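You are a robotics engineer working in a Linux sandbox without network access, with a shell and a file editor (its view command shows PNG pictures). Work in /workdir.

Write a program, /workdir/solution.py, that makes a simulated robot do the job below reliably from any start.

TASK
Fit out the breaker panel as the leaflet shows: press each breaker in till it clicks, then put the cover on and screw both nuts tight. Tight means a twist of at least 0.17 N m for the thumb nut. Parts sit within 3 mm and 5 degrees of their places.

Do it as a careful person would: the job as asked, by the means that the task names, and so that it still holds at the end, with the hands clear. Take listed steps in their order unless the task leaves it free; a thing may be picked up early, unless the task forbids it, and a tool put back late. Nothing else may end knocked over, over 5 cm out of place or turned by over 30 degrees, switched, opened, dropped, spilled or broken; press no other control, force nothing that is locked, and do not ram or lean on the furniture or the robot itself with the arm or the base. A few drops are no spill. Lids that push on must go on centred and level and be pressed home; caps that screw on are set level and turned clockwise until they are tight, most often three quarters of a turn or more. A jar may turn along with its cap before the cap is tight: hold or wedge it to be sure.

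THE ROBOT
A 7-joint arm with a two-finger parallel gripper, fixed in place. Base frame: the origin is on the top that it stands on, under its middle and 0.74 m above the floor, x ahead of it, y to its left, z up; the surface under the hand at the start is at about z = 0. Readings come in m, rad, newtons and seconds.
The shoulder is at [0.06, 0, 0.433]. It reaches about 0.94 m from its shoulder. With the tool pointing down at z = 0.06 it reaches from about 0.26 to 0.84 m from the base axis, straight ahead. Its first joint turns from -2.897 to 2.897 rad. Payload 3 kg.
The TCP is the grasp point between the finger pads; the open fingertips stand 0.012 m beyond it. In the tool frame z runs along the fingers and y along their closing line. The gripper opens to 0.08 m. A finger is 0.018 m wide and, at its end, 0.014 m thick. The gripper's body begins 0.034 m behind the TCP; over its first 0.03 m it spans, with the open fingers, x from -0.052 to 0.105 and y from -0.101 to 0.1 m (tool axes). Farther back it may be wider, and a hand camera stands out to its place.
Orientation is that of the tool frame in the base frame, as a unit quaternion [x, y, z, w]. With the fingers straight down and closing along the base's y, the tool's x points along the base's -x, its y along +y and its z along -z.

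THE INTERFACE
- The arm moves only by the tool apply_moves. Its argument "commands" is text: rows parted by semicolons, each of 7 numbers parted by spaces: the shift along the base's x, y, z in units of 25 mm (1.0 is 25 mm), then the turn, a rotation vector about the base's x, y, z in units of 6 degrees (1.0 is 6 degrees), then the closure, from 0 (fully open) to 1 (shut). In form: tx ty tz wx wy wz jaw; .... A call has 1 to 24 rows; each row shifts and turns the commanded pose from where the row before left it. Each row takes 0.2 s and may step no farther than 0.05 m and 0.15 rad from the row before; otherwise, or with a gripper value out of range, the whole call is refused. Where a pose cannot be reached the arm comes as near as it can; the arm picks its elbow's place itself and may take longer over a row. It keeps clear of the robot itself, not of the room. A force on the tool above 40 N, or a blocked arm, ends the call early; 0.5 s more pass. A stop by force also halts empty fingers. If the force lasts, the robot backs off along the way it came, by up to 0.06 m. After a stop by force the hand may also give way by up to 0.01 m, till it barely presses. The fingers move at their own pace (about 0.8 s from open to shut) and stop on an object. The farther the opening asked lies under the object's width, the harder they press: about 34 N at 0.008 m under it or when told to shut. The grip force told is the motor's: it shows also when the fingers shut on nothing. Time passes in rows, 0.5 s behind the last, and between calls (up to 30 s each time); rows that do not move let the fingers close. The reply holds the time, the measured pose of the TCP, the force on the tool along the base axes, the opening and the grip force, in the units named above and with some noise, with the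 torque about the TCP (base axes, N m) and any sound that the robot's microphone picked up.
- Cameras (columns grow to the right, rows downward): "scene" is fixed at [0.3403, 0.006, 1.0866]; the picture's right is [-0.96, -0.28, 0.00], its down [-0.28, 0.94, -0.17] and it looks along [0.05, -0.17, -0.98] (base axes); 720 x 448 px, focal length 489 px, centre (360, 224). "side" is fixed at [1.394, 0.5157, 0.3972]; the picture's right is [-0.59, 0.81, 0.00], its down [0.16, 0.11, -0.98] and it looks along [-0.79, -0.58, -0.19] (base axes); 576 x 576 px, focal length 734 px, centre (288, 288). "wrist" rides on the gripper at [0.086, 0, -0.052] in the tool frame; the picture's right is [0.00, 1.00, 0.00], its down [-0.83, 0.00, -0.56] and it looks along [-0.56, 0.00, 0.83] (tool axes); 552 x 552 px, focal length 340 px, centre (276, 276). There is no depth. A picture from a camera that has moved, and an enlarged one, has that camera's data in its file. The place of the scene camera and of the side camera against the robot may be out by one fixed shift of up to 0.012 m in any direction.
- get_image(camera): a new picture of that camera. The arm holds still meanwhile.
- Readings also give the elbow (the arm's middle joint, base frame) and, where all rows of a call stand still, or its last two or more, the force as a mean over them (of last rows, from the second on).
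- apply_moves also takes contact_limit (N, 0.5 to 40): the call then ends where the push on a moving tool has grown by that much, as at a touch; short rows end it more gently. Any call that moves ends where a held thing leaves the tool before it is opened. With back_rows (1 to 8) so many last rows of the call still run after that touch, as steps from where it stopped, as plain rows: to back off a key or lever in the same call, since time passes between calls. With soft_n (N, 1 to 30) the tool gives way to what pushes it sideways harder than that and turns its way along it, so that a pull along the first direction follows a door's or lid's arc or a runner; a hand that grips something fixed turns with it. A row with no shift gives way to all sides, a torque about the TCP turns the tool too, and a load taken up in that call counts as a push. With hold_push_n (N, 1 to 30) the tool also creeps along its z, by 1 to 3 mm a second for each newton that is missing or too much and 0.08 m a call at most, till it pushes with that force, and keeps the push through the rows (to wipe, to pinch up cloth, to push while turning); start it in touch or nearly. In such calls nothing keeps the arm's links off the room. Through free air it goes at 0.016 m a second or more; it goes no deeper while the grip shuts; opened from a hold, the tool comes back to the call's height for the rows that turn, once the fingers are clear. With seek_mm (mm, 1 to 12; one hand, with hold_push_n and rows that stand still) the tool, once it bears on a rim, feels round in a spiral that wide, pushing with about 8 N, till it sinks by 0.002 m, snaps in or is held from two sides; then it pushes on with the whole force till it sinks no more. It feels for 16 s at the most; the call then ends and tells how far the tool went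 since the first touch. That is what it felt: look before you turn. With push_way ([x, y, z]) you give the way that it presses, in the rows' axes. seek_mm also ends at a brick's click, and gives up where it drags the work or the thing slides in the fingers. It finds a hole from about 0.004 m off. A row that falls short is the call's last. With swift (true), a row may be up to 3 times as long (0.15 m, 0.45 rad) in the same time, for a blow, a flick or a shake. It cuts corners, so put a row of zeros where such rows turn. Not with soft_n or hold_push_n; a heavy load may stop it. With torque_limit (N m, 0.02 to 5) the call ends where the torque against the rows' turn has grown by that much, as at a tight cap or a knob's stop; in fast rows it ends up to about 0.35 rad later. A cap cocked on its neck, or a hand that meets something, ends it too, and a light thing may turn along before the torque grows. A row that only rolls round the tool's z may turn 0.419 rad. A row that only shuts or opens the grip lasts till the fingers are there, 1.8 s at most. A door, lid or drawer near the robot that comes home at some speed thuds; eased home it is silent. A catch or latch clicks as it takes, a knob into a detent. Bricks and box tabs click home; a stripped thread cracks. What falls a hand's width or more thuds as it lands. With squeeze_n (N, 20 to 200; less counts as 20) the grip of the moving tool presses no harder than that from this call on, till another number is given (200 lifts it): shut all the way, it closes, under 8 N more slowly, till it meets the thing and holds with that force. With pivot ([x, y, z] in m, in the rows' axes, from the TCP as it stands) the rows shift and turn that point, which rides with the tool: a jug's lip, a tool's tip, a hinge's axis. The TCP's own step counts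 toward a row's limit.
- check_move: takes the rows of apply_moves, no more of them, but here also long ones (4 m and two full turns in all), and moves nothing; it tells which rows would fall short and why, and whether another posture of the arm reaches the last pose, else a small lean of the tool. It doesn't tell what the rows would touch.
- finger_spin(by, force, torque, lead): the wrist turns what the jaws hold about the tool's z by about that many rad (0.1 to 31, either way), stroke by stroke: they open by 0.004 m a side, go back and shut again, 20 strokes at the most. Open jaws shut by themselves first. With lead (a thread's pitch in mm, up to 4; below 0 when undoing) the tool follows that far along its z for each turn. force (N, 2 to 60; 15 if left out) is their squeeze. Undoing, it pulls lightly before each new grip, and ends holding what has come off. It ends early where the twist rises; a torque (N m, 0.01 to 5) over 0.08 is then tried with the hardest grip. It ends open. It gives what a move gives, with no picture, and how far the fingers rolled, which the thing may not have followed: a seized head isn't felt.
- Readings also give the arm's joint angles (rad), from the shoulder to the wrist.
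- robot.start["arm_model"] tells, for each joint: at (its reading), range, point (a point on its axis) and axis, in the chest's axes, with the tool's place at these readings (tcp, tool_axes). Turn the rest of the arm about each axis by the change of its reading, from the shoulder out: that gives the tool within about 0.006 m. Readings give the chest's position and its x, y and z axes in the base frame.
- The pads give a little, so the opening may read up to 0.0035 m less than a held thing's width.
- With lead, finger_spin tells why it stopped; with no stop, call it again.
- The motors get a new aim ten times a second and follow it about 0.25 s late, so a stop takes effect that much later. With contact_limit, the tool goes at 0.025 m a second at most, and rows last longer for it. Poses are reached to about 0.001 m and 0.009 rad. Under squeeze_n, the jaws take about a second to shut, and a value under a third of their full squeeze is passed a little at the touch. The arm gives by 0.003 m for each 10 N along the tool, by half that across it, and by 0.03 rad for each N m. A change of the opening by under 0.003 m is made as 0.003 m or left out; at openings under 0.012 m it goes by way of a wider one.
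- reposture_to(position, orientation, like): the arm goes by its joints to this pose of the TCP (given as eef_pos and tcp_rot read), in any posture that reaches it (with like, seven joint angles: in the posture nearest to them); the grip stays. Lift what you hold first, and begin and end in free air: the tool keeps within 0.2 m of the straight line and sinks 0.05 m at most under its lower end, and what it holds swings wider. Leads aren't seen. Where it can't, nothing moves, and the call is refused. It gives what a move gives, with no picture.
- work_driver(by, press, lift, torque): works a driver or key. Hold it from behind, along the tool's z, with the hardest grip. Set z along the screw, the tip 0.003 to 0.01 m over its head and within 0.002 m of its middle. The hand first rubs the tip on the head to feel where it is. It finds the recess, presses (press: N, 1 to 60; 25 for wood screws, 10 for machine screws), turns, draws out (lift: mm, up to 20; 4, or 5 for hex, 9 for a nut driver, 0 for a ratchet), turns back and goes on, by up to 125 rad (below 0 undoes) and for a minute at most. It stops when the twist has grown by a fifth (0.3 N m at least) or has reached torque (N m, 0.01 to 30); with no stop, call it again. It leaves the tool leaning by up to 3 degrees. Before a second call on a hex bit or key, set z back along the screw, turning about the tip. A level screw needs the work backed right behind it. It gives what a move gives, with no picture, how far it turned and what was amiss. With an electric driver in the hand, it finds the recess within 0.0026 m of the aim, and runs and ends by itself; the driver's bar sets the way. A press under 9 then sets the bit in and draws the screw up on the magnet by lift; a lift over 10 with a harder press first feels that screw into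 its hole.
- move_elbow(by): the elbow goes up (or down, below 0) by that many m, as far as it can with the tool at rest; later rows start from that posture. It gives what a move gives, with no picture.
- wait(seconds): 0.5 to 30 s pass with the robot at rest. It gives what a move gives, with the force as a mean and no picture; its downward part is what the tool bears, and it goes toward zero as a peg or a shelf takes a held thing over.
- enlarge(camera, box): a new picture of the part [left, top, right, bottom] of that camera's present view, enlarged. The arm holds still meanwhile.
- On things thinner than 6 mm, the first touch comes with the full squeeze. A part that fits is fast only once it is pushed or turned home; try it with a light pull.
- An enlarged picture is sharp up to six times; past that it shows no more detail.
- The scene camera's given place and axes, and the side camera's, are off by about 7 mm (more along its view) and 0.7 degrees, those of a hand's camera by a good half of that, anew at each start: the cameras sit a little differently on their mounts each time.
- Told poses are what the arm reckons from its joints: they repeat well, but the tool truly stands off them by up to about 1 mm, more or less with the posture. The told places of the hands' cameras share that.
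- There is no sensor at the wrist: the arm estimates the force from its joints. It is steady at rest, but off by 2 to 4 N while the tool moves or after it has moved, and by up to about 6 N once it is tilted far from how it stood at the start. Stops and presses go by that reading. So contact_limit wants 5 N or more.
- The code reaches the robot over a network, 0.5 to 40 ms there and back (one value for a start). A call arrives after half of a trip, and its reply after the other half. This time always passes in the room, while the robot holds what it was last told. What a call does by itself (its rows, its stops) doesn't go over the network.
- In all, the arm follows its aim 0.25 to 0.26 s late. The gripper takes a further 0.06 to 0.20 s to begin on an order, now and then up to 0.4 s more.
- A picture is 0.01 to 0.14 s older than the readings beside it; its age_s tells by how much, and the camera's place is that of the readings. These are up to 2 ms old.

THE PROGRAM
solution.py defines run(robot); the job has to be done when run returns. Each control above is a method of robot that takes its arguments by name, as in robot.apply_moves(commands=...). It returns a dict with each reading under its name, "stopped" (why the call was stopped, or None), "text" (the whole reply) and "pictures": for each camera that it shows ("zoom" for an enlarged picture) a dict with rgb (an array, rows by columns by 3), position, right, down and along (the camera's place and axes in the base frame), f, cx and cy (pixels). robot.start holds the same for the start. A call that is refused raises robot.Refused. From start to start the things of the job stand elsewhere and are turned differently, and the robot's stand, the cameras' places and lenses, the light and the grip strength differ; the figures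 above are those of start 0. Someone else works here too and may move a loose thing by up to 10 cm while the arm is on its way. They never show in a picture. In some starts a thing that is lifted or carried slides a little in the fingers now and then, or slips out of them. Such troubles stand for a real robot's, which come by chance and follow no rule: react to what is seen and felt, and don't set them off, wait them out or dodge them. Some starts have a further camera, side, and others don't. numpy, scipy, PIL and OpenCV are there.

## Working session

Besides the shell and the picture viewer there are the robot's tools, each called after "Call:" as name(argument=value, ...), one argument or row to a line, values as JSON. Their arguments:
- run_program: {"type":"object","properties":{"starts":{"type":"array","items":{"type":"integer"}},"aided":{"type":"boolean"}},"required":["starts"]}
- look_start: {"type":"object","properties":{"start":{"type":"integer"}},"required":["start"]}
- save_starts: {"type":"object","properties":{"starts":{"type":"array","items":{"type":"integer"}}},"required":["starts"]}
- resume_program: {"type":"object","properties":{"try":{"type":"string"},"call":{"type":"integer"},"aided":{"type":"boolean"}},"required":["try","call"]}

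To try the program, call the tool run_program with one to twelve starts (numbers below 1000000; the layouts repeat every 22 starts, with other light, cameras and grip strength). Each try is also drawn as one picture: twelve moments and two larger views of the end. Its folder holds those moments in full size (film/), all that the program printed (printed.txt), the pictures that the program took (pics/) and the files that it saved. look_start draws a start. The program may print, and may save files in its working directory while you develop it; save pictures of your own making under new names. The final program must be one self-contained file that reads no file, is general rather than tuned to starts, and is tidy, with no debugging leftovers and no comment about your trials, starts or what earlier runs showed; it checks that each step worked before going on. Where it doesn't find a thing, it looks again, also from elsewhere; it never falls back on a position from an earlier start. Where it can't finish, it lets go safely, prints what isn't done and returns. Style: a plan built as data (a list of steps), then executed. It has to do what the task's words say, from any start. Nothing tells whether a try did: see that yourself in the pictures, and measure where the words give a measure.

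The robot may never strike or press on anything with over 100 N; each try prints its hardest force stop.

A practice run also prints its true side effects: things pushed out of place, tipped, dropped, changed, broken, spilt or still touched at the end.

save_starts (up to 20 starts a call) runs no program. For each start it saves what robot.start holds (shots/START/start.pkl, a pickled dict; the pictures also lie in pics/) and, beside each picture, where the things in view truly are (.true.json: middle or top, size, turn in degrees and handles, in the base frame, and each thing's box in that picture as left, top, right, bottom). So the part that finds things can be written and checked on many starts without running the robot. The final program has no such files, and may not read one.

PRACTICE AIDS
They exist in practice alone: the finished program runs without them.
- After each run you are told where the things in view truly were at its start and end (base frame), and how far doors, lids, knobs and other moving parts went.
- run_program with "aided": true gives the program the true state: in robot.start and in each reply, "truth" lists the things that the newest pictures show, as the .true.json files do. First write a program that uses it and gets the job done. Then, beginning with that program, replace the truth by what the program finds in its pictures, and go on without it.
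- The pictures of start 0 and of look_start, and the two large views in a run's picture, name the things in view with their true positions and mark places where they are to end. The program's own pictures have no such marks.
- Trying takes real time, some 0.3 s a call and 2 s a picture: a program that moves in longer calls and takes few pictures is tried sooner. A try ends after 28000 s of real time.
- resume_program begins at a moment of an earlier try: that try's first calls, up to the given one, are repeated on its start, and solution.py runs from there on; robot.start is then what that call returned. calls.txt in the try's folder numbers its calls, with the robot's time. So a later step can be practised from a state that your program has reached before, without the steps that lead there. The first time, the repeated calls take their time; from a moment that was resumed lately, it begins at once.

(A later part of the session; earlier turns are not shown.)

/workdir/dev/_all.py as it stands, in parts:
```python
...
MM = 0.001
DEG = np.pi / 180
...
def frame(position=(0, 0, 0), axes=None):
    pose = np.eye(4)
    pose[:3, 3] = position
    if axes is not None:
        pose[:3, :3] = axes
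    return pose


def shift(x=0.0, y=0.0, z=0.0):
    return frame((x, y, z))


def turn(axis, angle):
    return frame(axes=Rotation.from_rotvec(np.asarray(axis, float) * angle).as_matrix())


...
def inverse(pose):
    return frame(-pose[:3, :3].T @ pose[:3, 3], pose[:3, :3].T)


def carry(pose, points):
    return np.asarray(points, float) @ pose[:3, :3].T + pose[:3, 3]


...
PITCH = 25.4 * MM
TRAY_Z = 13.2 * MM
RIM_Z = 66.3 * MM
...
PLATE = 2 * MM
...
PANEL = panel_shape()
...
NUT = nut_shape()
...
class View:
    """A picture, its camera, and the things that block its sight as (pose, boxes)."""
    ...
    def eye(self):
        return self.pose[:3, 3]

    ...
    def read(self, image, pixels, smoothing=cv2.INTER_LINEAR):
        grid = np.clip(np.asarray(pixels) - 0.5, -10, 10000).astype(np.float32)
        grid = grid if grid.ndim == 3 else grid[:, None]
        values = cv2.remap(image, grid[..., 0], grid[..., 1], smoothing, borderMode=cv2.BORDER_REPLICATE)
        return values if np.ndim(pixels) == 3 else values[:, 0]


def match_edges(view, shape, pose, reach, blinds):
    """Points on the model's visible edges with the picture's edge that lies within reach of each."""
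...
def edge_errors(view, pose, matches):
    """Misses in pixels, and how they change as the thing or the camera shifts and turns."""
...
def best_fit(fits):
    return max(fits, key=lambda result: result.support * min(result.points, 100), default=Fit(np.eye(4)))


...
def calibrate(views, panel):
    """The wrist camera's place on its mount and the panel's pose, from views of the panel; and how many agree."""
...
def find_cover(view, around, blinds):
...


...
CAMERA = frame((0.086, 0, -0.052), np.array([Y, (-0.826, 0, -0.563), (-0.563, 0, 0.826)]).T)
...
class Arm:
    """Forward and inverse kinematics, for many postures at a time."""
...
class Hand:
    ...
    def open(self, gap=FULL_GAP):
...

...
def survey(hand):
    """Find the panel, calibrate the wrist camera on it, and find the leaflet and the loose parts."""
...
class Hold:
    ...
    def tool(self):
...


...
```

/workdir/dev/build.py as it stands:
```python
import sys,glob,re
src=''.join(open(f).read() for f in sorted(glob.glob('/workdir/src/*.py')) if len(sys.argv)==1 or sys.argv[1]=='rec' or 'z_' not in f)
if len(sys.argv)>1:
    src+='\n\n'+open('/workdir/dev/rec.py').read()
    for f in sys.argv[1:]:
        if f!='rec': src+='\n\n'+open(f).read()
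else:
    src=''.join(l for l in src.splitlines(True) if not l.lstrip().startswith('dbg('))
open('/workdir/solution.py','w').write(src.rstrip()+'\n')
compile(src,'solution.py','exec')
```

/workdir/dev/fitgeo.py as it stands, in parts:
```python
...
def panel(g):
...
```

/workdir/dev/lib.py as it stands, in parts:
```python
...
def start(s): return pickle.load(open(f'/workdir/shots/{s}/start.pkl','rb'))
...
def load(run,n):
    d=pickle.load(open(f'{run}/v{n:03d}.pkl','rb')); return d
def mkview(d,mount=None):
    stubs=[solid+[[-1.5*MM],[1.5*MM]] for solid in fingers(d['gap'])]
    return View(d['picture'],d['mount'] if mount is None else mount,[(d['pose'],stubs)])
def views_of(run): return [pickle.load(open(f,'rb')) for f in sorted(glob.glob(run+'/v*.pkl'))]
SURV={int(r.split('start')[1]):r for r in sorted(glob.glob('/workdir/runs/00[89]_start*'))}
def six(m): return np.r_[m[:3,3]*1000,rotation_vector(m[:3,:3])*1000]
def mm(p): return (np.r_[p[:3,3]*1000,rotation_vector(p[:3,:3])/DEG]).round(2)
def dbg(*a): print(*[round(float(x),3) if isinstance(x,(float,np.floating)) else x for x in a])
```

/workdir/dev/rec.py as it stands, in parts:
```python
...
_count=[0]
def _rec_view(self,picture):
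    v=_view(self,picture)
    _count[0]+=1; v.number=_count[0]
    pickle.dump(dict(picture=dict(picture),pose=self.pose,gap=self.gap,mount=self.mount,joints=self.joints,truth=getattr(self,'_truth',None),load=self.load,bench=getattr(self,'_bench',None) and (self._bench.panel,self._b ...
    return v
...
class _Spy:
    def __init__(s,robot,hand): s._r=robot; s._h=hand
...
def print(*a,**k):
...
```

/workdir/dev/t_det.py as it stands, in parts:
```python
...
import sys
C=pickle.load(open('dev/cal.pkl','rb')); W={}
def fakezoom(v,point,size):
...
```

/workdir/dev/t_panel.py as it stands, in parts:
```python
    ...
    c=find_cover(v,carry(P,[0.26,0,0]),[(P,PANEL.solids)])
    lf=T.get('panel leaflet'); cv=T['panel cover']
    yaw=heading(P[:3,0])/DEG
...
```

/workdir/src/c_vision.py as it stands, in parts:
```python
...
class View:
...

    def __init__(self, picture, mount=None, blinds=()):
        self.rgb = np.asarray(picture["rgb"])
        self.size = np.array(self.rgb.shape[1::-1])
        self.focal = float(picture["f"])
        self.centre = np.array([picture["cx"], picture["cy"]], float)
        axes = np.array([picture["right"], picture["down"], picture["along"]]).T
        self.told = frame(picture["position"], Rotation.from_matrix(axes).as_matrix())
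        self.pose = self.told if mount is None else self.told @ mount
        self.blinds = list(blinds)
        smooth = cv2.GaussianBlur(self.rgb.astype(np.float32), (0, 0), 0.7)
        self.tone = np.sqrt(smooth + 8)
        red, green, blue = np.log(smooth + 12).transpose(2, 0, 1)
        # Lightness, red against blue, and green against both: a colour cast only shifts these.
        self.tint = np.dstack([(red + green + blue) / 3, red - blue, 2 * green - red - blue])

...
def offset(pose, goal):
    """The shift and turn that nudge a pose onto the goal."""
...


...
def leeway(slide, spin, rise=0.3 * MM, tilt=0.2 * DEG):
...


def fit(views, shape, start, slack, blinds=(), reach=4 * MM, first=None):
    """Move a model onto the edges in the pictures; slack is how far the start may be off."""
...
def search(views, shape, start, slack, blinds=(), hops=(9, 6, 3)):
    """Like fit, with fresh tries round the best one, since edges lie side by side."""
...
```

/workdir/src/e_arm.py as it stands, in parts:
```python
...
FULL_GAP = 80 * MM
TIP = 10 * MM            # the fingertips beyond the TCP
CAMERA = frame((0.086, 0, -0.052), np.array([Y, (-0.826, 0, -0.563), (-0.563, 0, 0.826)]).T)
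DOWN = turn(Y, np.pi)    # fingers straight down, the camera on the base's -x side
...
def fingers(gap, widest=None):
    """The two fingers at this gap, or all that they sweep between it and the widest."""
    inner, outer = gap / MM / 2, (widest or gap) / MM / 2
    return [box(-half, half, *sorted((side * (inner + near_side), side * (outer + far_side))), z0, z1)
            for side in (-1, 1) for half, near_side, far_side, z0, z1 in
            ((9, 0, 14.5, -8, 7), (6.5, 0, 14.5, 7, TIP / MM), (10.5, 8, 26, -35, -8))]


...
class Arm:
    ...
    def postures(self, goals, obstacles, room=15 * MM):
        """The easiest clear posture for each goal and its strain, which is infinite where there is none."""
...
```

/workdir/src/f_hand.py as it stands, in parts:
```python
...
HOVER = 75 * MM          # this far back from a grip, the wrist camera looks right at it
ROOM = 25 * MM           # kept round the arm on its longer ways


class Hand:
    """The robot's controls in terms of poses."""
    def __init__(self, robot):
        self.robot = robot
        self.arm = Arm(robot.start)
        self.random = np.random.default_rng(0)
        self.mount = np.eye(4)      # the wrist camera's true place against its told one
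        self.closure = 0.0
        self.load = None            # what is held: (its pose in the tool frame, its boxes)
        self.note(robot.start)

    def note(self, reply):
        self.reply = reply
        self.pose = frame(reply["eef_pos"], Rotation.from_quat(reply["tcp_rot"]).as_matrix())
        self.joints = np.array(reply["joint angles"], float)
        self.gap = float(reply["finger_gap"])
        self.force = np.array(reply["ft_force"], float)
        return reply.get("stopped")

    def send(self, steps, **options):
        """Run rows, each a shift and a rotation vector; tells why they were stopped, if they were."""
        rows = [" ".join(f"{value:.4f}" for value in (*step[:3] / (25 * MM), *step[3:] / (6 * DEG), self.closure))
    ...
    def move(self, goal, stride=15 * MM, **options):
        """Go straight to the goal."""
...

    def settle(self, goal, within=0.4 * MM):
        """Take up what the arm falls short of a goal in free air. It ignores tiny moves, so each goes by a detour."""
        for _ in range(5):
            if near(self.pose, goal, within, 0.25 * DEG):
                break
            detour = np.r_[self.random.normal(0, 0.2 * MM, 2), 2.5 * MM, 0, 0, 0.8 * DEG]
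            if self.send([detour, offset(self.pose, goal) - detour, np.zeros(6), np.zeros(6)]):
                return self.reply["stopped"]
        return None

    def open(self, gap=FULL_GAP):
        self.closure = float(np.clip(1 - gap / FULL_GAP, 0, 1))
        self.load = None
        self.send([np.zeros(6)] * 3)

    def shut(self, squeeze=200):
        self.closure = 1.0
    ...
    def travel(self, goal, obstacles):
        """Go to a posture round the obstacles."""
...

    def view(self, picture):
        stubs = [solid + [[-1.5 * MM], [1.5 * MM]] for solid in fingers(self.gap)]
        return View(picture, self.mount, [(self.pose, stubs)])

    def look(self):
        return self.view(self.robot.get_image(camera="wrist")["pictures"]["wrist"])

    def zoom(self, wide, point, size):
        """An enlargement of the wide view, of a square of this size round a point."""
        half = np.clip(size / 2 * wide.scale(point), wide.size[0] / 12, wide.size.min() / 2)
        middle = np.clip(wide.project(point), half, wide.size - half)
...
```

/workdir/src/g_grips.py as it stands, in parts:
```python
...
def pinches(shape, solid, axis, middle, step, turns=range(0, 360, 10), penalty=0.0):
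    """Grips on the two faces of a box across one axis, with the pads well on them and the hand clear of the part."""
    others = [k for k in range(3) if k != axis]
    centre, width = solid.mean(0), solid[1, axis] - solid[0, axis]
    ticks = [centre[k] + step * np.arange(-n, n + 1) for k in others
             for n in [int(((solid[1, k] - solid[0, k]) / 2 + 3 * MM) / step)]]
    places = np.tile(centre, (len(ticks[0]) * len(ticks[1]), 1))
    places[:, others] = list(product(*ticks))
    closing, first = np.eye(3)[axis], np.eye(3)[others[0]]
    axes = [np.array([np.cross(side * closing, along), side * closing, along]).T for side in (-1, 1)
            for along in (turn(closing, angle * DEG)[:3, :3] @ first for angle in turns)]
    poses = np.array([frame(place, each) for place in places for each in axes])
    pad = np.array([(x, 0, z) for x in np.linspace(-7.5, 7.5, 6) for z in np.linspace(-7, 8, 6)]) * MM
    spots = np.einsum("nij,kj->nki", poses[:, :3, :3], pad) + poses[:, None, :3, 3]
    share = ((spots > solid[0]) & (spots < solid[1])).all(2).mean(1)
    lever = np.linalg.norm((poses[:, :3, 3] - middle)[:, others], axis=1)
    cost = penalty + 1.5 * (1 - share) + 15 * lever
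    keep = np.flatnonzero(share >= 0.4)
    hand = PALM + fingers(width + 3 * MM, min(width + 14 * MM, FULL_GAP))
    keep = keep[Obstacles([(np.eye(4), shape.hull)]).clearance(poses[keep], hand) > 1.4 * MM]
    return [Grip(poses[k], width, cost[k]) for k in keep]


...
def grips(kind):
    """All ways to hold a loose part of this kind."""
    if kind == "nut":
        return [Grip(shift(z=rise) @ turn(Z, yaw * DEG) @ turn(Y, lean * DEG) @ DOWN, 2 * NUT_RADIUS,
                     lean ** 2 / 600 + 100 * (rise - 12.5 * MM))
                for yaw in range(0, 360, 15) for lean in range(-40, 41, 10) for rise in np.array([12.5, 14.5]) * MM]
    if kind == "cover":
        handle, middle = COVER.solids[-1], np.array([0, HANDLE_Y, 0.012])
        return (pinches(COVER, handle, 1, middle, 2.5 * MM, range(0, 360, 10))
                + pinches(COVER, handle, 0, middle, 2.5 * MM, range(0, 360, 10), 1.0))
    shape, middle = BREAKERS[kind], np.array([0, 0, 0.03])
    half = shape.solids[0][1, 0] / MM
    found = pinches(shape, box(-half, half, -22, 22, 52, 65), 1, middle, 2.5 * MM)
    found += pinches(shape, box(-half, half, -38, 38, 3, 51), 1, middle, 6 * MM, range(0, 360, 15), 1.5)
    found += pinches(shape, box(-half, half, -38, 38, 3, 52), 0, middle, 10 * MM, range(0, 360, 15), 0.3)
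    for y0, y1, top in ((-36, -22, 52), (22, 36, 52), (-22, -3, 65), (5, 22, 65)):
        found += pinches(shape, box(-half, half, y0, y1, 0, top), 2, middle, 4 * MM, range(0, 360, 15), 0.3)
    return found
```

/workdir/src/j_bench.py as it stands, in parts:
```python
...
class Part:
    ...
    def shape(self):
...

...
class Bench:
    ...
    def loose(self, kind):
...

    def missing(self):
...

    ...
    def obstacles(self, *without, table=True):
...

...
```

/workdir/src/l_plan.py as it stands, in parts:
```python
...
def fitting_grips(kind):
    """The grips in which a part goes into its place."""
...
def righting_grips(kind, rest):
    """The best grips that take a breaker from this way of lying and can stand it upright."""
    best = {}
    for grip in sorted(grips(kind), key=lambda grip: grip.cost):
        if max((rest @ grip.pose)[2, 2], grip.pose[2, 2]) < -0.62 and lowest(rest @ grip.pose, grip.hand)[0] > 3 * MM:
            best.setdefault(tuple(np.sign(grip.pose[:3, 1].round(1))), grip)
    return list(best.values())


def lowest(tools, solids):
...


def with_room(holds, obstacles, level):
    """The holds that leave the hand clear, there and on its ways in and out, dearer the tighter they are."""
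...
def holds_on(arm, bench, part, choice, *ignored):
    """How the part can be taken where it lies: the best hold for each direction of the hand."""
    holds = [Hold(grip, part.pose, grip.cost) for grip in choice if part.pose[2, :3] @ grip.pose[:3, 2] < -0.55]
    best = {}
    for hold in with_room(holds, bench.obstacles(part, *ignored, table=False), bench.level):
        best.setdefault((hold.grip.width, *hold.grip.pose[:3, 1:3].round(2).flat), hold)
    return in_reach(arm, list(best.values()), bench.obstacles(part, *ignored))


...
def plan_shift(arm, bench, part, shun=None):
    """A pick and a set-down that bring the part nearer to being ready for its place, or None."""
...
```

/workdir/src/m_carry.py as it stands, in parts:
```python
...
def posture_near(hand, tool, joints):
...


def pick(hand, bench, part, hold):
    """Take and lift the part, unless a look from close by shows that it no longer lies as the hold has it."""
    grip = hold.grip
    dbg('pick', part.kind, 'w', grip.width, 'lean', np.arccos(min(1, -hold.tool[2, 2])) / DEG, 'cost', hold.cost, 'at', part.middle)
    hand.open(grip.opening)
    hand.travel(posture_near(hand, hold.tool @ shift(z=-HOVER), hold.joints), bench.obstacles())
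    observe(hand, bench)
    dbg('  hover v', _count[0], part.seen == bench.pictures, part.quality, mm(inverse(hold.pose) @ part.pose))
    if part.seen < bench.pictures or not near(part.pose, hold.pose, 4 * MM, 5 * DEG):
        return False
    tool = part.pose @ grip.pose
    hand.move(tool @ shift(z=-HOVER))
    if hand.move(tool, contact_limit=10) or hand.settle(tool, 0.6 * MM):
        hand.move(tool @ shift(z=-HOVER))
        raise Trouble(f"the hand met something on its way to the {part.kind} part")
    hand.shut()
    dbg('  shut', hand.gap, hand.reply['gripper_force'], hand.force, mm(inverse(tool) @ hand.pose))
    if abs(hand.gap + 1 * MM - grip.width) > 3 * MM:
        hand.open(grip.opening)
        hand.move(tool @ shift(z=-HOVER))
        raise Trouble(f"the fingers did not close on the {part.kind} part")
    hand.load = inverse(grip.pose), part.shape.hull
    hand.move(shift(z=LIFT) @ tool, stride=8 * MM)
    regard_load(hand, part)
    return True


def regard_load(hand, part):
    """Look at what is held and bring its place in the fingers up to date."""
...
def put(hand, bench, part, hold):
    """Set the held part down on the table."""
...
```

View /workdir/runs/012_start14/film.png

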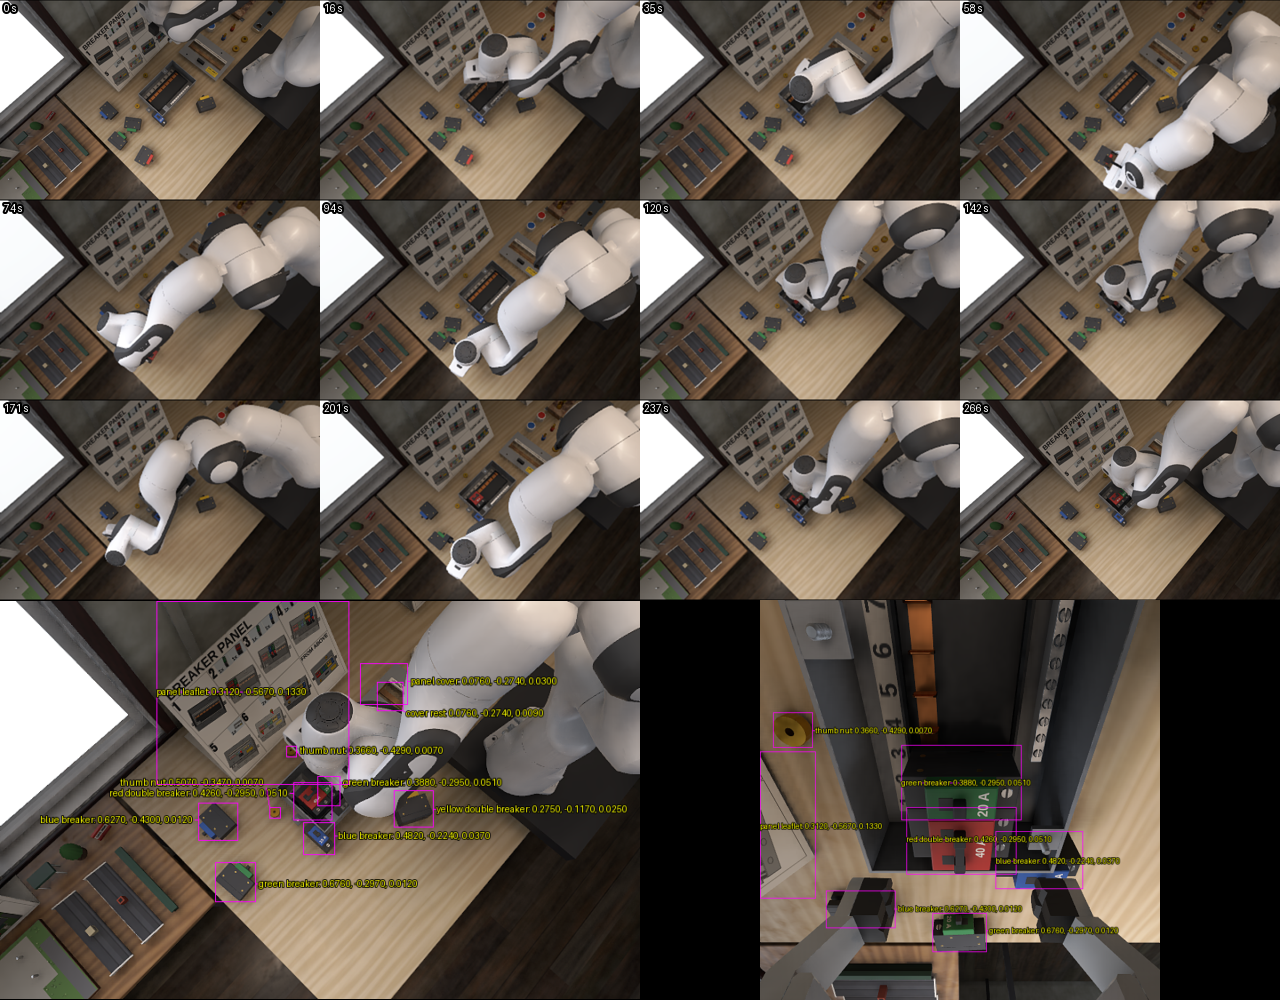

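```bash
cd /workdir && cat > dev/t.py <<'E'
exec(open('/workdir/dev/lib.py').read())
s=start(14); print(s.keys()); w=s['pictures']['wrist']; print({k:w[k] for k in w if k!='rgb'})
for n in (0,3,14,7):
    s=start(n); p=frame(s['eef_pos'],Rotation.from_quat(s['tcp_rot']).as_matrix()); C=inverse(p)@View(s['pictures']['wrist']).told; print(s['tcp_rot'],mm(inverse(CAMERA)@C))
s=start(14); p=frame(s['eef_pos'],Rotation.from_quat(s['tcp_rot']).as_matrix()); C=inverse(p)@View(s['pictures']['wrist']).told
for k,d in enumerate(views_of('runs/012_start14')):
    if k>17: print(k+1,mm(inverse(d['pose'])@View(d['picture']).told@inverse(C)),d['picture'].get('age_s'))
E
python3 dev/t.py
```

```text
dict_keys(['stopped', 'text', 'time', 'eef_pos', 'tcp_rot', 'ft_force', 'moment', 'finger_gap', 'gripper_force', 'joint angles', 'elbow', 'chest position', 'chest axes', 'pictures', 'arm_model'])
{'position': array([ 0.169, -0.425,  0.331]), 'right': array([-0.003,  1.   , -0.   ]), 'down': array([0.828, 0.002, 0.561]), 'along': array([ 0.561,  0.001, -0.828]), 'f': 340.4, 'cx': 276.0, 'cy': 276.0, 'age_s': 0.023}
[0.0, 1.0, 0.0, 0.0] [-0.5  -1.37 -1.18 -0.08  0.04 -0.02]
[0.0, 1.0, 0.0, 0.0] [ 0.6  -1.51 -1.51 -0.07 -0.06  0.  ]
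[-0.001, 1.0, 0.0, 0.0] [-1.33  0.03 -0.22  0.14  0.02 -0.04]
[0.0, 1.0, 0.0, 0.0] [ 0.2  -1.34 -1.4  -0.    0.03  0.01]
19 [ 0.63  0.39 -0.1   0.03 -0.11 -0.04] 0.036
20 [ 1.24  1.3   0.82  0.05 -0.06 -0.03] 0.037
21 [ 1.15  1.25  0.89 -0.01 -0.11 -0.01] 0.033
22 [ 0.88  1.31 -0.76 -0.1  -0.02  0.09] 0.017
23 [ 0.94  1.62 -0.56 -0.1  -0.03 -0.05] 0.017
24 [ 1.3   1.2  -0.11 -0.05 -0.07 -0.03] 0.034
25 [ 1.16  1.49 -0.01 -0.09 -0.13 -0.06] 0.032
26 [-0.06  0.19 -0.27  0.01 -0.02 -0.03] 0.019
27 [-0.28  0.15 -0.38  0.05 -0.04  0.03] 0.033
28 [ 0.08  0.06  0.08  0.08 -0.03 -0.02] 0.036
29 [ 0.08 -0.06 -0.13 -0.   -0.04 -0.03] 0.022
30 [-0.57  2.5   0.14 -0.04 -0.2   0.01] 0.034
31 [-0.26  2.95  0.03 -0.1  -0.14 -0.1 ] 0.047
32 [-0.19  1.44 -0.97  0.07 -0.09  0.09] 0.044
33 [-0.14  1.28 -1.26  0.1  -0.19  0.07] 0.047
34 [ 1.48  1.34 -0.11 -0.08 -0.06 -0.02] 0.043
35 [ 1.54  1.39 -0.16 -0.04 -0.09 -0.04] 0.048
36 [-0.01  0.14  0.06 -0.01 -0.09 -0.08] 0.038
37 [-0.01 -0.05  0.12  0.01 -0.11 -0.12] 0.022
38 [-0.12 -0.   -0.01 -0.01  0.02 -0.07] 0.027
39 [ 0.18  0.24 -0.2   0.08  0.02 -0.08] 0.046
```

```bash
cd /workdir && cat > dev/t.py <<'E'
exec(open('/workdir/dev/lib.py').read())
C=pickle.load(open('dev/cal.pkl','rb'))
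for s in (0,1,3,5,9,14):
    D=[d for d in views_of(SURV[s]) if d['bench']]; m,pan=C[s]
    ds=[View(d['picture']).told[:3,3]-(d['pose']@CAMERA)[:3,3] for d in D]
    if s in (0,14):
        for d,x in zip(D,ds): print(s,d['pose'][:3,3],d['joints'][6],x*1000,mm(inverse(d['pose']@CAMERA)@View(d['picture']).told)[3:])
    cov=[t['centre'] for d in D for t in d['truth'] if 'panel cover' in t['name']][0]
    for a in (-1,0,0.5,1,2):
        V=[]
        for d,x in zip(D,ds):
            v=mkview(d,m); v.told[:3,3]-=a*x; V.append(v)
        m2,p2,n=calibrate(V,pan)
        res=[]
        for v in V:
            mt=match_edges(v,PANEL,p2,3,())
            if mt and len(mt[0])>150:
                e=edge_errors(v,p2,mt)[0]; res.append(np.median(np.abs(e[mt[3]>.5])))
        f=best_fit(find_cover(v,carry(p2,(0.25,0,0)),[]) for v in V[5:6])
        print(' start',s,'a',a,'n',n,'res %.3f'%np.mean(res),'mount',mm(m2),'panel',mm(p2)[:3],'cover-truth',(carry(f.pose,(0,0,.012))-cov)*1000)
E
python3 dev/t.py
```

```text
0 [ 0.347 -0.285  0.22 ] 1.581 [-1.185 -0.249  0.131] [0.21 0.19 0.  ]
0 [ 0.347 -0.285  0.22 ] -0.002 [-1.667 -0.233  0.034] [-0.08  0.08  0.05]
0 [ 0.347 -0.285  0.22 ] -1.578 [-1.741 -0.867 -0.025] [-0.08 -0.13 -0.1 ]
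0 [ 0.347 -0.285  0.22 ] -3.142 [-1.061 -0.9    0.135] [ 0.16 -0.08 -0.06]
0 [ 0.347 -0.429  0.28 ] -3.026 [-0.932 -0.605  0.319] [ 0.13 -0.05 -0.17]
0 [ 0.565 -0.38   0.279] -3.232 [-1.203 -0.506  0.363] [ 0.29 -0.05 -0.04]
0 [ 0.586 -0.149  0.279] -2.672 [-1.152 -0.711  0.411] [ 0.19 -0.11 -0.16]
0 [ 0.41  -0.101  0.266] -0.148 [-1.679 -0.584  0.447] [-0.1   0.04 -0.08]
0 [ 0.139 -0.352  0.266] -0.152 [-1.386 -0.075  0.137] [-0.02  0.13 -0.01]
 start 0 a -1 n 9 res 0.306 mount [0.83 2.89 5.33 0.1  0.02 0.35] panel [ 347.88 -295.84    0.91] cover-truth [ 242.785 -292.376   -0.566]
 start 0 a 0 n 9 res 0.260 mount [0.87 2.35 5.08 0.06 0.01 0.36] panel [ 349.28 -295.31    0.78] cover-truth [ 244.546 -291.983   -0.563]
 start 0 a 0.5 n 9 res 0.251 mount [ 0.88  2.09  4.95  0.04 -0.    0.36] panel [ 349.97 -295.05    0.73] cover-truth [ 245.136 -291.893   -0.455]
 start 0 a 1 n 9 res 0.262 mount [ 0.89  1.83  4.81  0.02 -0.01  0.37] panel [ 350.67 -294.78    0.68] cover-truth [ 246.508 -292.188    0.5  ]
 start 0 a 2 n 9 res 0.304 mount [ 0.9   1.31  4.52 -0.02 -0.01  0.38] panel [ 352.06 -294.25    0.59] cover-truth [378.109 275.537  -0.296]
 start 1 a -1 n 7 res 0.459 mount [ 2.89 -2.49 -8.33 -0.01 -0.37 -0.22] panel [599.6  182.03   0.38] cover-truth [178.457 263.777   0.721]
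 start 1 a 0 n 7 res 0.423 mount [ 2.96 -2.5  -9.24  0.03 -0.4  -0.19] panel [598.83 181.17   0.85] cover-truth [218.268 174.504   0.452]
 start 1 a 0.5 n 7 res 0.414 mount [ 2.97 -2.51 -9.68  0.05 -0.41 -0.17] panel [598.45 180.75   1.09] cover-truth [217.898 174.342   0.577]
 start 1 a 1 n 7 res 0.417 mount [  2.97  -2.53 -10.11   0.06  -0.42  -0.16] panel [598.06 180.33   1.32] cover-truth [217.536 174.062   0.796]
 start 1 a 2 n 7 res 0.440 mount [  2.95  -2.55 -10.97   0.1   -0.43  -0.13] panel [597.3  179.51   1.83] cover-truth [225.271 230.98    0.133]
 start 3 a -1 n 9 res 0.212 mount [-0.64 -2.    2.71  0.32  0.25 -0.06] panel [ 297.46 -294.39    1.45] cover-truth [186.577 156.979   0.753]
 start 3 a 0 n 9 res 0.180 mount [-0.72 -2.39  2.78  0.33  0.27 -0.07] panel [ 299.13 -294.88    0.84] cover-truth [189.047 156.049   0.497]
 start 3 a 0.5 n 9 res 0.187 mount [-0.77 -2.58  2.83  0.34  0.28 -0.08] panel [ 299.97 -295.12    0.54] cover-truth [190.522 153.255   0.039]
 start 3 a 1 n 9 res 0.200 mount [-0.82 -2.78  2.87  0.34  0.29 -0.08] panel [ 300.8  -295.36    0.23] cover-truth [192.212 152.77    0.429]
 start 3 a 2 n 9 res 0.252 mount [-0.96 -3.14  2.91  0.36  0.32 -0.08] panel [ 302.45 -295.85   -0.34] cover-truth [231.856 146.556  -0.071]
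 start 5 a -1 n 9 res 0.331 mount [-2.28  1.55  1.45 -0.18  0.16 -0.11] panel [525.83 112.82   1.89] cover-truth [475.135   5.069   1.524]
 start 5 a 0 n 9 res 0.282 mount [-2.15  1.03  1.66 -0.18  0.13 -0.11] panel [525.93 111.53   1.18] cover-truth [477.072 -48.321  -0.334]
 start 5 a 0.5 n 9 res 0.287 mount [-2.05  0.82  1.69 -0.18  0.11 -0.12] panel [525.98 110.88   0.9 ] cover-truth [477.141 -48.659  -0.434]
 start 5 a 1 n 9 res 0.314 mount [-2.03  0.48  1.87 -0.18  0.1  -0.11] panel [526.03 110.24   0.47] cover-truth [477.756   5.912  -0.186]
 start 5 a 2 n 9 res 0.392 mount [-1.89 -0.02  2.04 -0.18  0.07 -0.11] panel [526.13 108.95  -0.19] cover-truth [477.654   3.322  -0.393]
 start 9 a -1 n 9 res 0.328 mount [ 1.12  2.88 -1.37 -0.08 -0.5  -0.13] panel [297.62 447.03   1.04] cover-truth [ 20.315 127.575  -1.935]
 start 9 a 0 n 9 res 0.296 mount [ 1.28  2.5  -1.41 -0.09 -0.53 -0.12] panel [296.88 448.13   0.63] cover-truth [ 18.898 129.265  -1.043]
 start 9 a 0.5 n 9 res 0.301 mount [ 1.36  2.32 -1.44 -0.09 -0.54 -0.11] panel [296.51 448.68   0.43] cover-truth [ 17.853 128.562  -0.893]
 start 9 a 1 n 9 res 0.315 mount [ 1.45  2.13 -1.46 -0.1  -0.56 -0.1 ] panel [296.13 449.22   0.23] cover-truth [ 16.908 129.678  -0.808]
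 start 9 a 2 n 9 res 0.356 mount [ 1.62  1.77 -1.52 -0.11 -0.59 -0.09] panel [295.39 450.32  -0.17] cover-truth [ 16.441 130.842  -0.669]
14 [ 0.365 -0.275  0.22 ] 1.587 [ 0.682 -0.636  0.058] [ 0.01  0.08 -0.1 ]
14 [ 0.364 -0.275  0.22 ] -0.005 [ 0.096 -1.215  0.216] [ 0.07  0.03 -0.05]
14 [ 0.364 -0.275  0.22 ] -1.576 [ 0.107 -1.651  0.227] [ 0.08  0.07 -0.09]
14 [ 0.364 -0.275  0.22 ] -3.145 [ 0.658 -1.523  0.422] [ 0.02  0.12 -0.05]
14 [ 0.365 -0.419  0.28 ] -2.946 [ 0.669 -1.456 -0.098] [ 0.15  0.08 -0.04]
14 [ 0.584 -0.367  0.28 ] -3.225 [ 0.525 -1.572  0.435] [ 0.07  0.06 -0.1 ]
14 [ 0.601 -0.137  0.28 ] -2.613 [ 0.39  -1.263  0.377] [ 0.16  0.01 -0.01]
14 [ 0.414 -0.049  0.266] -0.328 [-0.035 -1.663  0.534] [ 0.13  0.04 -0.12]
14 [ 0.187 -0.314  0.267] -0.321 [ 0.138 -1.201  0.322] [ 0.08 -0.04 -0.01]
 start 14 a -1 n 9 res 0.438 mount [-1.13 -0.44  0.1  -0.15 -0.12 -0.1 ] panel [ 350.11 -297.19    0.99] cover-truth [532.212  48.186   0.585]
 start 14 a 0 n 9 res 0.308 mount [-1.36 -0.67 -0.18 -0.12 -0.1  -0.08] panel [ 349.73 -295.94    0.76] cover-truth [532.175  49.433   0.508]
 start 14 a 0.5 n 9 res 0.254 mount [-1.46 -0.81 -0.31 -0.12 -0.09 -0.08] panel [ 349.55 -295.3     0.64] cover-truth [533.502  49.376   0.502]
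 start 14 a 1 n 9 res 0.224 mount [-1.54 -0.99 -0.43 -0.12 -0.08 -0.07] panel [ 349.36 -294.66    0.52] cover-truth [532.984  50.454  -0.128]
 start 14 a 2 n 9 res 0.263 mount [-1.75 -1.25 -0.7  -0.1  -0.06 -0.06] panel [ 348.98 -293.39    0.3 ] cover-truth [532.82   51.777   0.078]
```

```bash
cd /workdir && cat > dev/t.py <<'E'
exec(open('/workdir/dev/lib.py').read())
for run in ('runs/012_start14','runs/010_start14'):
  D=views_of(run); A=[];B=[];R=[]
  for k,d in enumerate(D):
    t=View(d['picture']).told; x=t[:3,3]-(d['pose']@CAMERA)[:3,3]
    A.append(np.c_[np.eye(3),d['pose'][:3,:3]]); B.append(x); R.append(mm(inverse(d['pose']@CAMERA)@t)[3:])
  sol=np.linalg.lstsq(np.vstack(A),np.concatenate(B),rcond=None)[0]; print('base',sol[:3]*1000,'tool',sol[3:]*1000,'rot',np.mean(R,0),np.std(R,0))
  res=np.array([b-a@sol for a,b in zip(A,B)])*1000; print(res.std(0),np.abs(res).max(0))
  if '012' in run:
    for k in range(17,len(D),2): print(k+1,D[k]['pose'][:3,3],D[k]['pose'][:3,2],B[k]*1000,res[k])
for s in (0,3,7,14):
  st=start(s); arm=Arm(st); print(s,st['chest position'],np.array(st['arm_model']['tcp']),st['eef_pos'],arm.tool[:3,3]*1000, arm.points[0]*1000)
E
python3 dev/t.py
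```

```text
base [ 0.298 -1.047  0.303] tool [ 0.412 -0.066  0.111] rot [ 0.068  0.015 -0.048] [0.053 0.091 0.062]
[0.296 0.27  0.125] [0.611 0.48  0.319]
18 [ 0.572 -0.374  0.279] [-0.256 -0.146 -0.956] [-0.167 -1.222  0.369] [-0.128  0.095  0.051]
20 [ 0.627 -0.066  0.071] [ 0.18  -0.748 -0.639] [ 0.374 -1.395  0.62 ] [-0.073 -0.026  0.072]
22 [ 0.619 -0.145  0.116] [-0.11   0.632 -0.767] [ 0.207 -1.35   0.07 ] [-0.199 -0.073  0.117]
24 [ 0.62  -0.146  0.138] [ 0.001  0.002 -1.   ] [ 0.475 -1.402  0.211] [0.04  0.039 0.019]
26 [ 0.426 -0.296  0.173] [-0.01  -0.004 -1.   ] [-0.036 -1.167  0.44 ] [ 0.078 -0.046  0.244]
28 [ 0.424 -0.294  0.078] [ 0.002  0.002 -1.   ] [-0.201 -1.236  0.073] [-0.088 -0.119 -0.118]
30 [ 0.628 -0.271  0.087] [-0.411 -0.291 -0.864] [ 0.377 -1.15  -0.069] [-0.125 -0.334 -0.068]
32 [ 0.622 -0.157  0.096] [-0.152  0.852 -0.502] [ 0.462 -0.839  0.518] [ 0.284 -0.078 -0.085]
34 [ 0.62  -0.146  0.137] [-0.003 -0.    -1.   ] [ 0.375 -1.599  0.222] [-0.061 -0.158  0.031]
36 [ 0.388 -0.295  0.173] [-0.022 -0.004 -1.   ] [-0.165 -1.312  0.021] [-0.048 -0.198 -0.18 ]
38 [ 0.386 -0.294  0.078] [ 0.02   0.002 -1.   ] [ 0.022 -1.444  0.23 ] [ 0.134 -0.333  0.047]
base [ 0.372 -1.192  0.286] tool [ 0.408 -0.03   0.065] rot [ 0.079  0.036 -0.09 ] [0.047 0.072 0.083]
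[0.187 0.186 0.177] [0.425 0.594 0.454]
0 [0.0001, -0.0, 0.4329] [ 0.12  -0.421 -0.145] [0.12, -0.4208, 0.2875] [ 120.1 -420.8  287.4] [ 60.1   0.  432.9]
3 [-0.0001, -0.0001, 0.433] [ 0.533  0.076 -0.163] [0.533, 0.0759, 0.2701] [532.9  75.8 270.3] [ 59.9  -0.1 433. ]
7 [0.0001, 0.0, 0.433] [ 0.482  0.05  -0.158] [0.4824, 0.0503, 0.2745] [482.6  50.2 274.6] [ 60.1   0.  433. ]
14 [-0.0001, -0.0, 0.4329] [ 0.256 -0.423 -0.154] [0.2555, -0.4232, 0.2791] [ 255.4 -423.3  279. ] [ 59.9   0.  432.9]
```

```bash
cd /workdir && cat > dev/t.py <<'E'
exec(open('/workdir/dev/lib.py').read())
R=[];A=[];B=[]
for n in range(22):
    s=start(n); p=frame(s['eef_pos'],Rotation.from_quat(s['tcp_rot']).as_matrix()); C=inverse(p)@View(s['pictures']['wrist']).told; R.append(C)
np.set_printoptions(precision=5); print(np.mean(R,0),np.std(R,0)[:3,3]); print(start(14)['pictures']['wrist']['down'])
W=pickle.load(open('dev/worlds.pkl','rb'))
np.set_printoptions(precision=3)
for s,(pan,leaf,parts) in W.items(): print(s,mm(inverse(pan)@leaf)[:2],[mm(inverse(pan)@p)[[0,1,5]] for k,p in parts if k=='cover'])
E
python3 dev/t.py
```

```text
[[ 0.00016 -0.82678 -0.56252  0.08632]
 [ 1.       0.00017  0.00003 -0.00011]
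 [ 0.00007 -0.56252  0.82678 -0.05226]
 [ 0.       0.       0.       1.     ]] [0.00111 0.00107 0.00024]
[0.8277 0.0024 0.5612]
0 [-35.87 173.59] [array([234.12,   7.2 , -69.24])]
1 [  1.42 177.48] [array([ 203.49, -105.66, -108.3 ])]
3 [-13.36 165.64] [array([250.73,   3.11, -66.96])]
4 [ 81.94 120.98] [array([ 273.09, -106.19,  -81.69])]
5 [-49.37 158.05] [array([222.66, -79.02, -86.12])]
8 [-76.23 178.28] [array([256.91, -84.11, -90.5 ])]
9 [ 82.27 160.53] [array([205.76, -56.99, -94.54])]
11 [  4.98 165.5 ] [array([274.76, -35.38, -85.07])]
13 [-18.71 172.76] [array([239.21, -13.44, -68.18])]
14 [ 40.08 176.15] [array([274.11, -20.42, -87.73])]
15 [-20.86 172.03] [array([249.32, -29.73, -85.22])]
```

```bash
cd /workdir && python3 - <<'E'
p='src/e_arm.py'; s=open(p).read()
s=s.replace("TIP = 10 * MM ","TIP = 12 * MM ")
s=s.replace("CAMERA = frame((0.086, 0, -0.052), np.array([Y, (-0.826, 0, -0.563), (-0.563, 0, 0.826)]).T)","CAMERA = shift(0.0864, 0, -0.052) @ turn(Y, -34.22 * DEG) @ turn(Z, np.pi / 2)")
s=s.replace("((9, 0, 14.5, -8, 7), (6.5, 0, 14.5, 7, TIP / MM), (10.5, 8, 26, -35, -8))","((9, 0, 14.5, -7, 9), (6.5, 0, 14.5, 9, TIP / MM), (10.5, 8, 26, -35, -7))")
open(p,'w').write(s)
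p='src/g_grips.py'; s=open(p).read()
s=s.replace("100 * (rise - 12.5 * MM)","100 * (rise - 14.5 * MM)").replace("np.array([12.5, 14.5]) * MM","np.array([14.5, 16.5]) * MM").replace("np.linspace(-7, 8, 6)","np.linspace(-6, 10, 6)")
open(p,'w').write(s)
p='src/f_hand.py'; s=open(p).read()
s=s.replace('''        self.note(robot.start)
''','''        self.clicks = 0
        self.note(robot.start)
        told = View(robot.start["pictures"]["wrist"]).told @ inverse(CAMERA)
        self.bias = shift(*self.pose[:3, 3] - told[:3, 3])      # between the camera's told place and the tool's
''')
s=s.replace('''        self.force = np.array(reply["ft_force"], float)
''','''        self.force = np.array(reply["ft_force"], float)
        sounds = reply.get("text", "").partition("heard:")[2].partition("\\n")[0]
        self.clicks += "snap" in sounds or "click" in sounds
''')
a=s.index("    def view("); b=s.index("    def look(")
s=s[:a]+'''    def view(self, picture):
        """A picture from the wrist, which also tells the tool's pose more finely than the readings do."""
        view = View(picture)
        view.told = self.bias @ view.told
        view.pose = view.told @ self.mount
        self.pose = view.told @ inverse(CAMERA)
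        view.blinds = [(self.pose, [solid + [[-1.5 * MM], [1.5 * MM]] for solid in fingers(self.gap)])]
        return view

'''+s[b:]
a=s.index('    def settle('); b=s.index('    def open(')
s=s[:a]+'''    def settle(self, goal, within=0.4 * MM):
        """Take up what the arm falls short of a goal in free air. It ignores tiny moves, so each goes by a detour."""
        for _ in range(4):
            error = offset(self.pose, goal)
            dbg('    settle', error / np.r_[MM, MM, MM, DEG, DEG, DEG])
            if np.linalg.norm(error[:2]) < within and np.linalg.norm(error[3:]) < 0.35 * DEG:
                break
            detour = np.r_[0, 0, 2.5 * MM, 0, 0, 0.8 * DEG]
            if self.send([detour, error - detour, np.zeros(6)]):
                break

    def ease(self):
        """Rise by as much as the arm has given under its push."""
        self.send([np.r_[max(self.force[2], 0) * GIVE * Z, 0, 0, 0], np.zeros(6)])

'''+s[b:]
s=s.replace("ROOM = 25 * MM           # kept round the arm on its longer ways\n","ROOM = 25 * MM           # kept round the arm on its longer ways\nGIVE = 0.33 * MM         # of the arm for each newton\n")
open(p,'w').write(s)
p='src/c_vision.py'; s=open(p).read()
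s=s.replace("def __init__(self, picture, mount=None, blinds=()):","def __init__(self, picture):").replace("self.pose = self.told if mount is None else self.told @ mount\n        self.blinds = list(blinds)","self.pose = self.told\n        self.blinds = []")
open(p,'w').write(s)
p='src/l_plan.py'; s=open(p).read()
s=s.replace("bench.obstacles(part, *ignored, table=False), bench.level):","bench.obstacles(part, *ignored, table=False), level):")
s=s.replace("    best = {}\n    for hold in with_room(holds","    level = bench.level if part.kind == \"cover\" else lowest(part.pose, part.shape.hull)[0]\n    best = {}\n    for hold in with_room(holds")
open(p,'w').write(s)
p='src/m_carry.py'; s=open(p).read()
s=s.replace("hand.move(tool, contact_limit=10) or hand.settle(tool, 0.6 * MM):","hand.move(tool, contact_limit=10):")
open(p,'w').write(s)
p='dev/lib.py'; s=open(p).read()
a=s.index("def mkview("); b=s.index("def views_of")
s=s[:a]+'''def mkview(d,mount=None):
    v=View(d['picture']); v.told=d.get('bias',np.eye(4))@v.told; v.pose=v.told@(d['mount'] if mount is None else mount)
    v.blinds=[(d['pose'],[solid+[[-1.5*MM],[1.5*MM]] for solid in fingers(d['gap'])])]
    return v
'''+s[b:]
open(p,'w').write(s)
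p='dev/rec.py'; s=open(p).read()
s=s.replace("gap=self.gap,mount","gap=self.gap,bias=self.bias,mount")
open(p,'w').write(s)
E
cat > src/n_fit.py <<'E'
# ---------------------------------------------------------------- fitting the parts

def line_up(hand, bench, part, seat, rise, aside=0.0):
    """Bring the held part over its seat on the panel, by a fresh picture of both; gives the tool's pose at the seat."""
    view = regard_load(hand, part)
    blinds = [*bench.blinds(part)[2:], (hand.pose @ hand.load[0], part.shape.solids)]
    found = search([view], PANEL, bench.panel, leeway(1.5 * MM, 0.3 * DEG, 1 * MM), blinds, (2,))
    dbg('  panel', found.support, found.points, mm(inverse(bench.panel) @ found.pose))
    if found.support > 0.8 and found.points > 150:
        bench.panel = found.pose
    tool = bench.panel @ seat @ shift(aside) @ inverse(hand.load[0])
    stopped = hand.move(shift(z=rise) @ tool, contact_limit=8)
    if not stopped:
        hand.settle(shift(z=rise) @ tool)
    return tool


def height_over(hand, tool):
    return hand.pose[2, 3] - tool[2, 3]


def let_go(hand, width):
    hand.ease()
    hand.open(width + 14 * MM)
    hand.move(shift(z=HOVER) @ hand.pose)


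def press_in(hand, bench, part, seat):
    """Lower a held breaker beside its neighbour and press it onto its stab till it clicks."""
    clicks = hand.clicks
    tool = line_up(hand, bench, part, seat, 80 * MM, 1.2 * MM * (seat[0, 3] < 3 * PITCH))
    if hand.move(shift(z=16 * MM) @ tool, contact_limit=8):
        return False
    tool = line_up(hand, bench, part, seat, 13 * MM)
    hand.move(shift(z=-1 * MM) @ tool, 3 * MM, contact_limit=8)
    dbg('  touch', height_over(hand, tool) / MM, hand.force)
    for _ in range(14):
        if hand.clicks > clicks or height_over(hand, tool) > 4 * MM and hand.force[2] > 10:
            break
        stopped = hand.send([np.r_[-1.5 * MM * Z, 0, 0, 0], np.zeros(6)])
        if stopped:
            break
    dbg('  pressed', hand.clicks > clicks, height_over(hand, tool) / MM, hand.force)
    return hand.clicks > clicks


def lay_on(hand, bench, part, seat):
    """Lower the held cover over the studs and the breakers onto the rim."""
    line_up(hand, bench, part, seat, 26 * MM)
    tool = line_up(hand, bench, part, seat, 16 * MM)
    hand.move(shift(z=-3 * MM) @ tool, 2 * MM, contact_limit=6)
    dbg('  laid', height_over(hand, tool) / MM, hand.force, hand.reply['moment'])
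    return height_over(hand, tool) < 3 * MM


def screw_on(hand, bench, part, seat):
    """Set the held nut on its stud and turn it tight."""
    line_up(hand, bench, part, seat, 20 * MM)
    tool = line_up(hand, bench, part, seat, 15 * MM)
    hand.move(shift(z=-2 * MM) @ tool, 1.5 * MM, contact_limit=5)
    dbg('  nut touch', height_over(hand, tool) / MM, hand.force, mm(inverse(tool) @ hand.pose))
    regard_load(hand, part)
    for _ in range(4):
        hand.note(hand.robot.finger_spin(by=12, torque=0.25, lead=1))
        dbg('  spun', height_over(hand, tool) / MM, hand.force, hand.gap, mm(inverse(tool) @ hand.pose), hand.joints, hand.reply.keys())
        view = hand.look()
        found = fit([view], NUT, bench.panel @ seat @ shift(z=height_over(hand, tool)), leeway(1 * MM, 1e-3, 5 * MM))
        dbg('  nut at', _count[0], found.support, mm(inverse(bench.panel @ seat) @ found.pose))
        if 'twist' in hand.reply['text'] and height_over(hand, tool) < 2 * MM:
            break
    return True


E
cat > dev/e2.py <<'E'
def fetch(hand,bench,kind):
    for _ in range(8):
        part=min(bench.loose(kind),key=lambda p:-p.pose[2,2]+np.linalg.norm(p.middle))
        H=holds_on(hand.arm,bench,part,fitting_grips(part.kind)) if part.pose[2,2]>.9 else []
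        if H:
            if pick(hand,bench,part,H[0]): return part
            continue
        a,c=plan_shift(hand.arm,bench,part)
        if pick(hand,bench,part,a): put(hand,bench,part,c)
def run(robot):
    hand=Hand(robot); bench=survey(hand)
    dbg('missing',bench.missing())
    S=lambda slot:shift((slot-3.5)*PITCH,0,TRAY_Z)
    for kind,seat,act,rise in (('red',S(0.5),press_in,.095),('green',S(2),press_in,.095),('blue',S(3),press_in,.095),('green',S(4),press_in,.095),('yellow',S(5.5),press_in,.095),('blue',S(7),press_in,.095),
          ('cover',shift(z=RIM_Z),lay_on,.05),('nut',shift(-.08,-.061,RIM_Z+PLATE),screw_on,.05),('nut',shift(.05,.061,RIM_Z+PLATE),screw_on,.05)):
        part=fetch(hand,bench,kind)
        seats=[seat@turn(Z,a*DEG) for a in range(0,360,30)] if kind=='nut' else [seat]
        tools=[bench.panel@s@inverse(hand.load[0]) for s in seats]
        q,st=hand.arm.postures(tools,bench.obstacles(part)); k=np.argmin(st+(kind=='nut')*abs(q[:,6]+0.8)); seat=seats[k]
        hand.travel(posture_near(hand,shift(z=rise)@tools[k],q[k]),bench.obstacles(part))
        ok=act(hand,bench,part,seat)
        let_go(hand,hand.gap if kind!='nut' else 0.024); part.pose=bench.panel@seat; part.fitted=True; v=hand.look()
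        f=fit([v],part.shape,part.pose,leeway(3*MM,3*DEG if kind!='nut' else 1e-3,5*MM,3*DEG),bench.blinds(part)); dbg('after',kind,ok,f.support,mm(inverse(bench.panel@seat)@f.pose))
        if not ok: break
E
python3 dev/build.py dev/e2.py
```

```text
(no output)
```

Call:
run_program(
  starts=[14],
  aided=true,
)

```text
start 14: the program crashed; ended at 351 s after 252 calls; force stops 0; side effects: none; picture: runs/013_start14/film.png
truly, at the start (base frame, m): panel cover middle [0.076, -0.274, 0.03], turned 92.0 degrees; red double breaker middle [0.648, -0.15, 0.025], turned 130.0 degrees; green breaker middle [0.59, -0.296, 0.012], turned 62.0 degrees; blue breaker middle [0.482, -0.224, 0.037], turned -179.0 degrees; green breaker middle [0.676, -0.297, 0.012], turned -149.0 degrees; yellow double breaker middle [0.275, -0.117, 0.025], turned -92.0 degrees; blue breaker middle [0.627, -0.43, 0.012], turned 26.0 degrees; thumb nut middle [0.507, -0.347, 0.007], turned -109.0 degrees; thumb nut middle [0.366, -0.429, 0.007], turned -51.0 degrees; panel leaflet middle [0.312, -0.567, 0.133], turned -179.0 degrees; cover rest middle [0.076, -0.274, 0.009], turned -178.0 degrees; blue knob middle [-0.065, -0.365, 0.019], turned 0.0 degrees; blue cartridge middle [-0.065, -0.275, 0.027], turned -110.0 degrees
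truly, at the end (base frame, m): panel cover middle [0.076, -0.274, 0.03], turned 92.0 degrees; red double breaker middle [0.426, -0.295, 0.051], turned 180.0 degrees; green breaker middle [0.388, -0.295, 0.051], turned 180.0 degrees; blue breaker middle [0.363, -0.295, 0.051], turned 180.0 degrees; green breaker middle [0.337, -0.295, 0.051], turned 180.0 degrees; yellow double breaker middle [0.275, -0.117, 0.025], turned -92.0 degrees; blue breaker middle [0.627, -0.43, 0.012], turned 26.0 degrees; thumb nut middle [0.507, -0.347, 0.007], turned -109.0 degrees; thumb nut middle [0.366, -0.429, 0.007], turned -51.0 degrees; panel leaflet middle [0.312, -0.567, 0.133], turned -179.0 degrees; cover rest middle [0.076, -0.274, 0.009], turned -178.0 degrees; blue cartridge middle [-0.065, -0.275, 0.027], turned -110.0 degrees; blue knob middle [-0.065, -0.365, 0.019], turned 0.0 degrees; bonnet nut middle [-0.065, -0.19, 0.006], turned 0.0 degrees
Traceback (most recent call last):
  File "solution.py", line 1602, in run
    part=fetch(hand,bench,kind)
  File "solution.py", line 1589, in fetch
    part=min(bench.loose(kind),key=lambda p:-p.pose[2,2]+np.linalg.norm(p.middle))
ValueError: min() iterable argument is empty
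```

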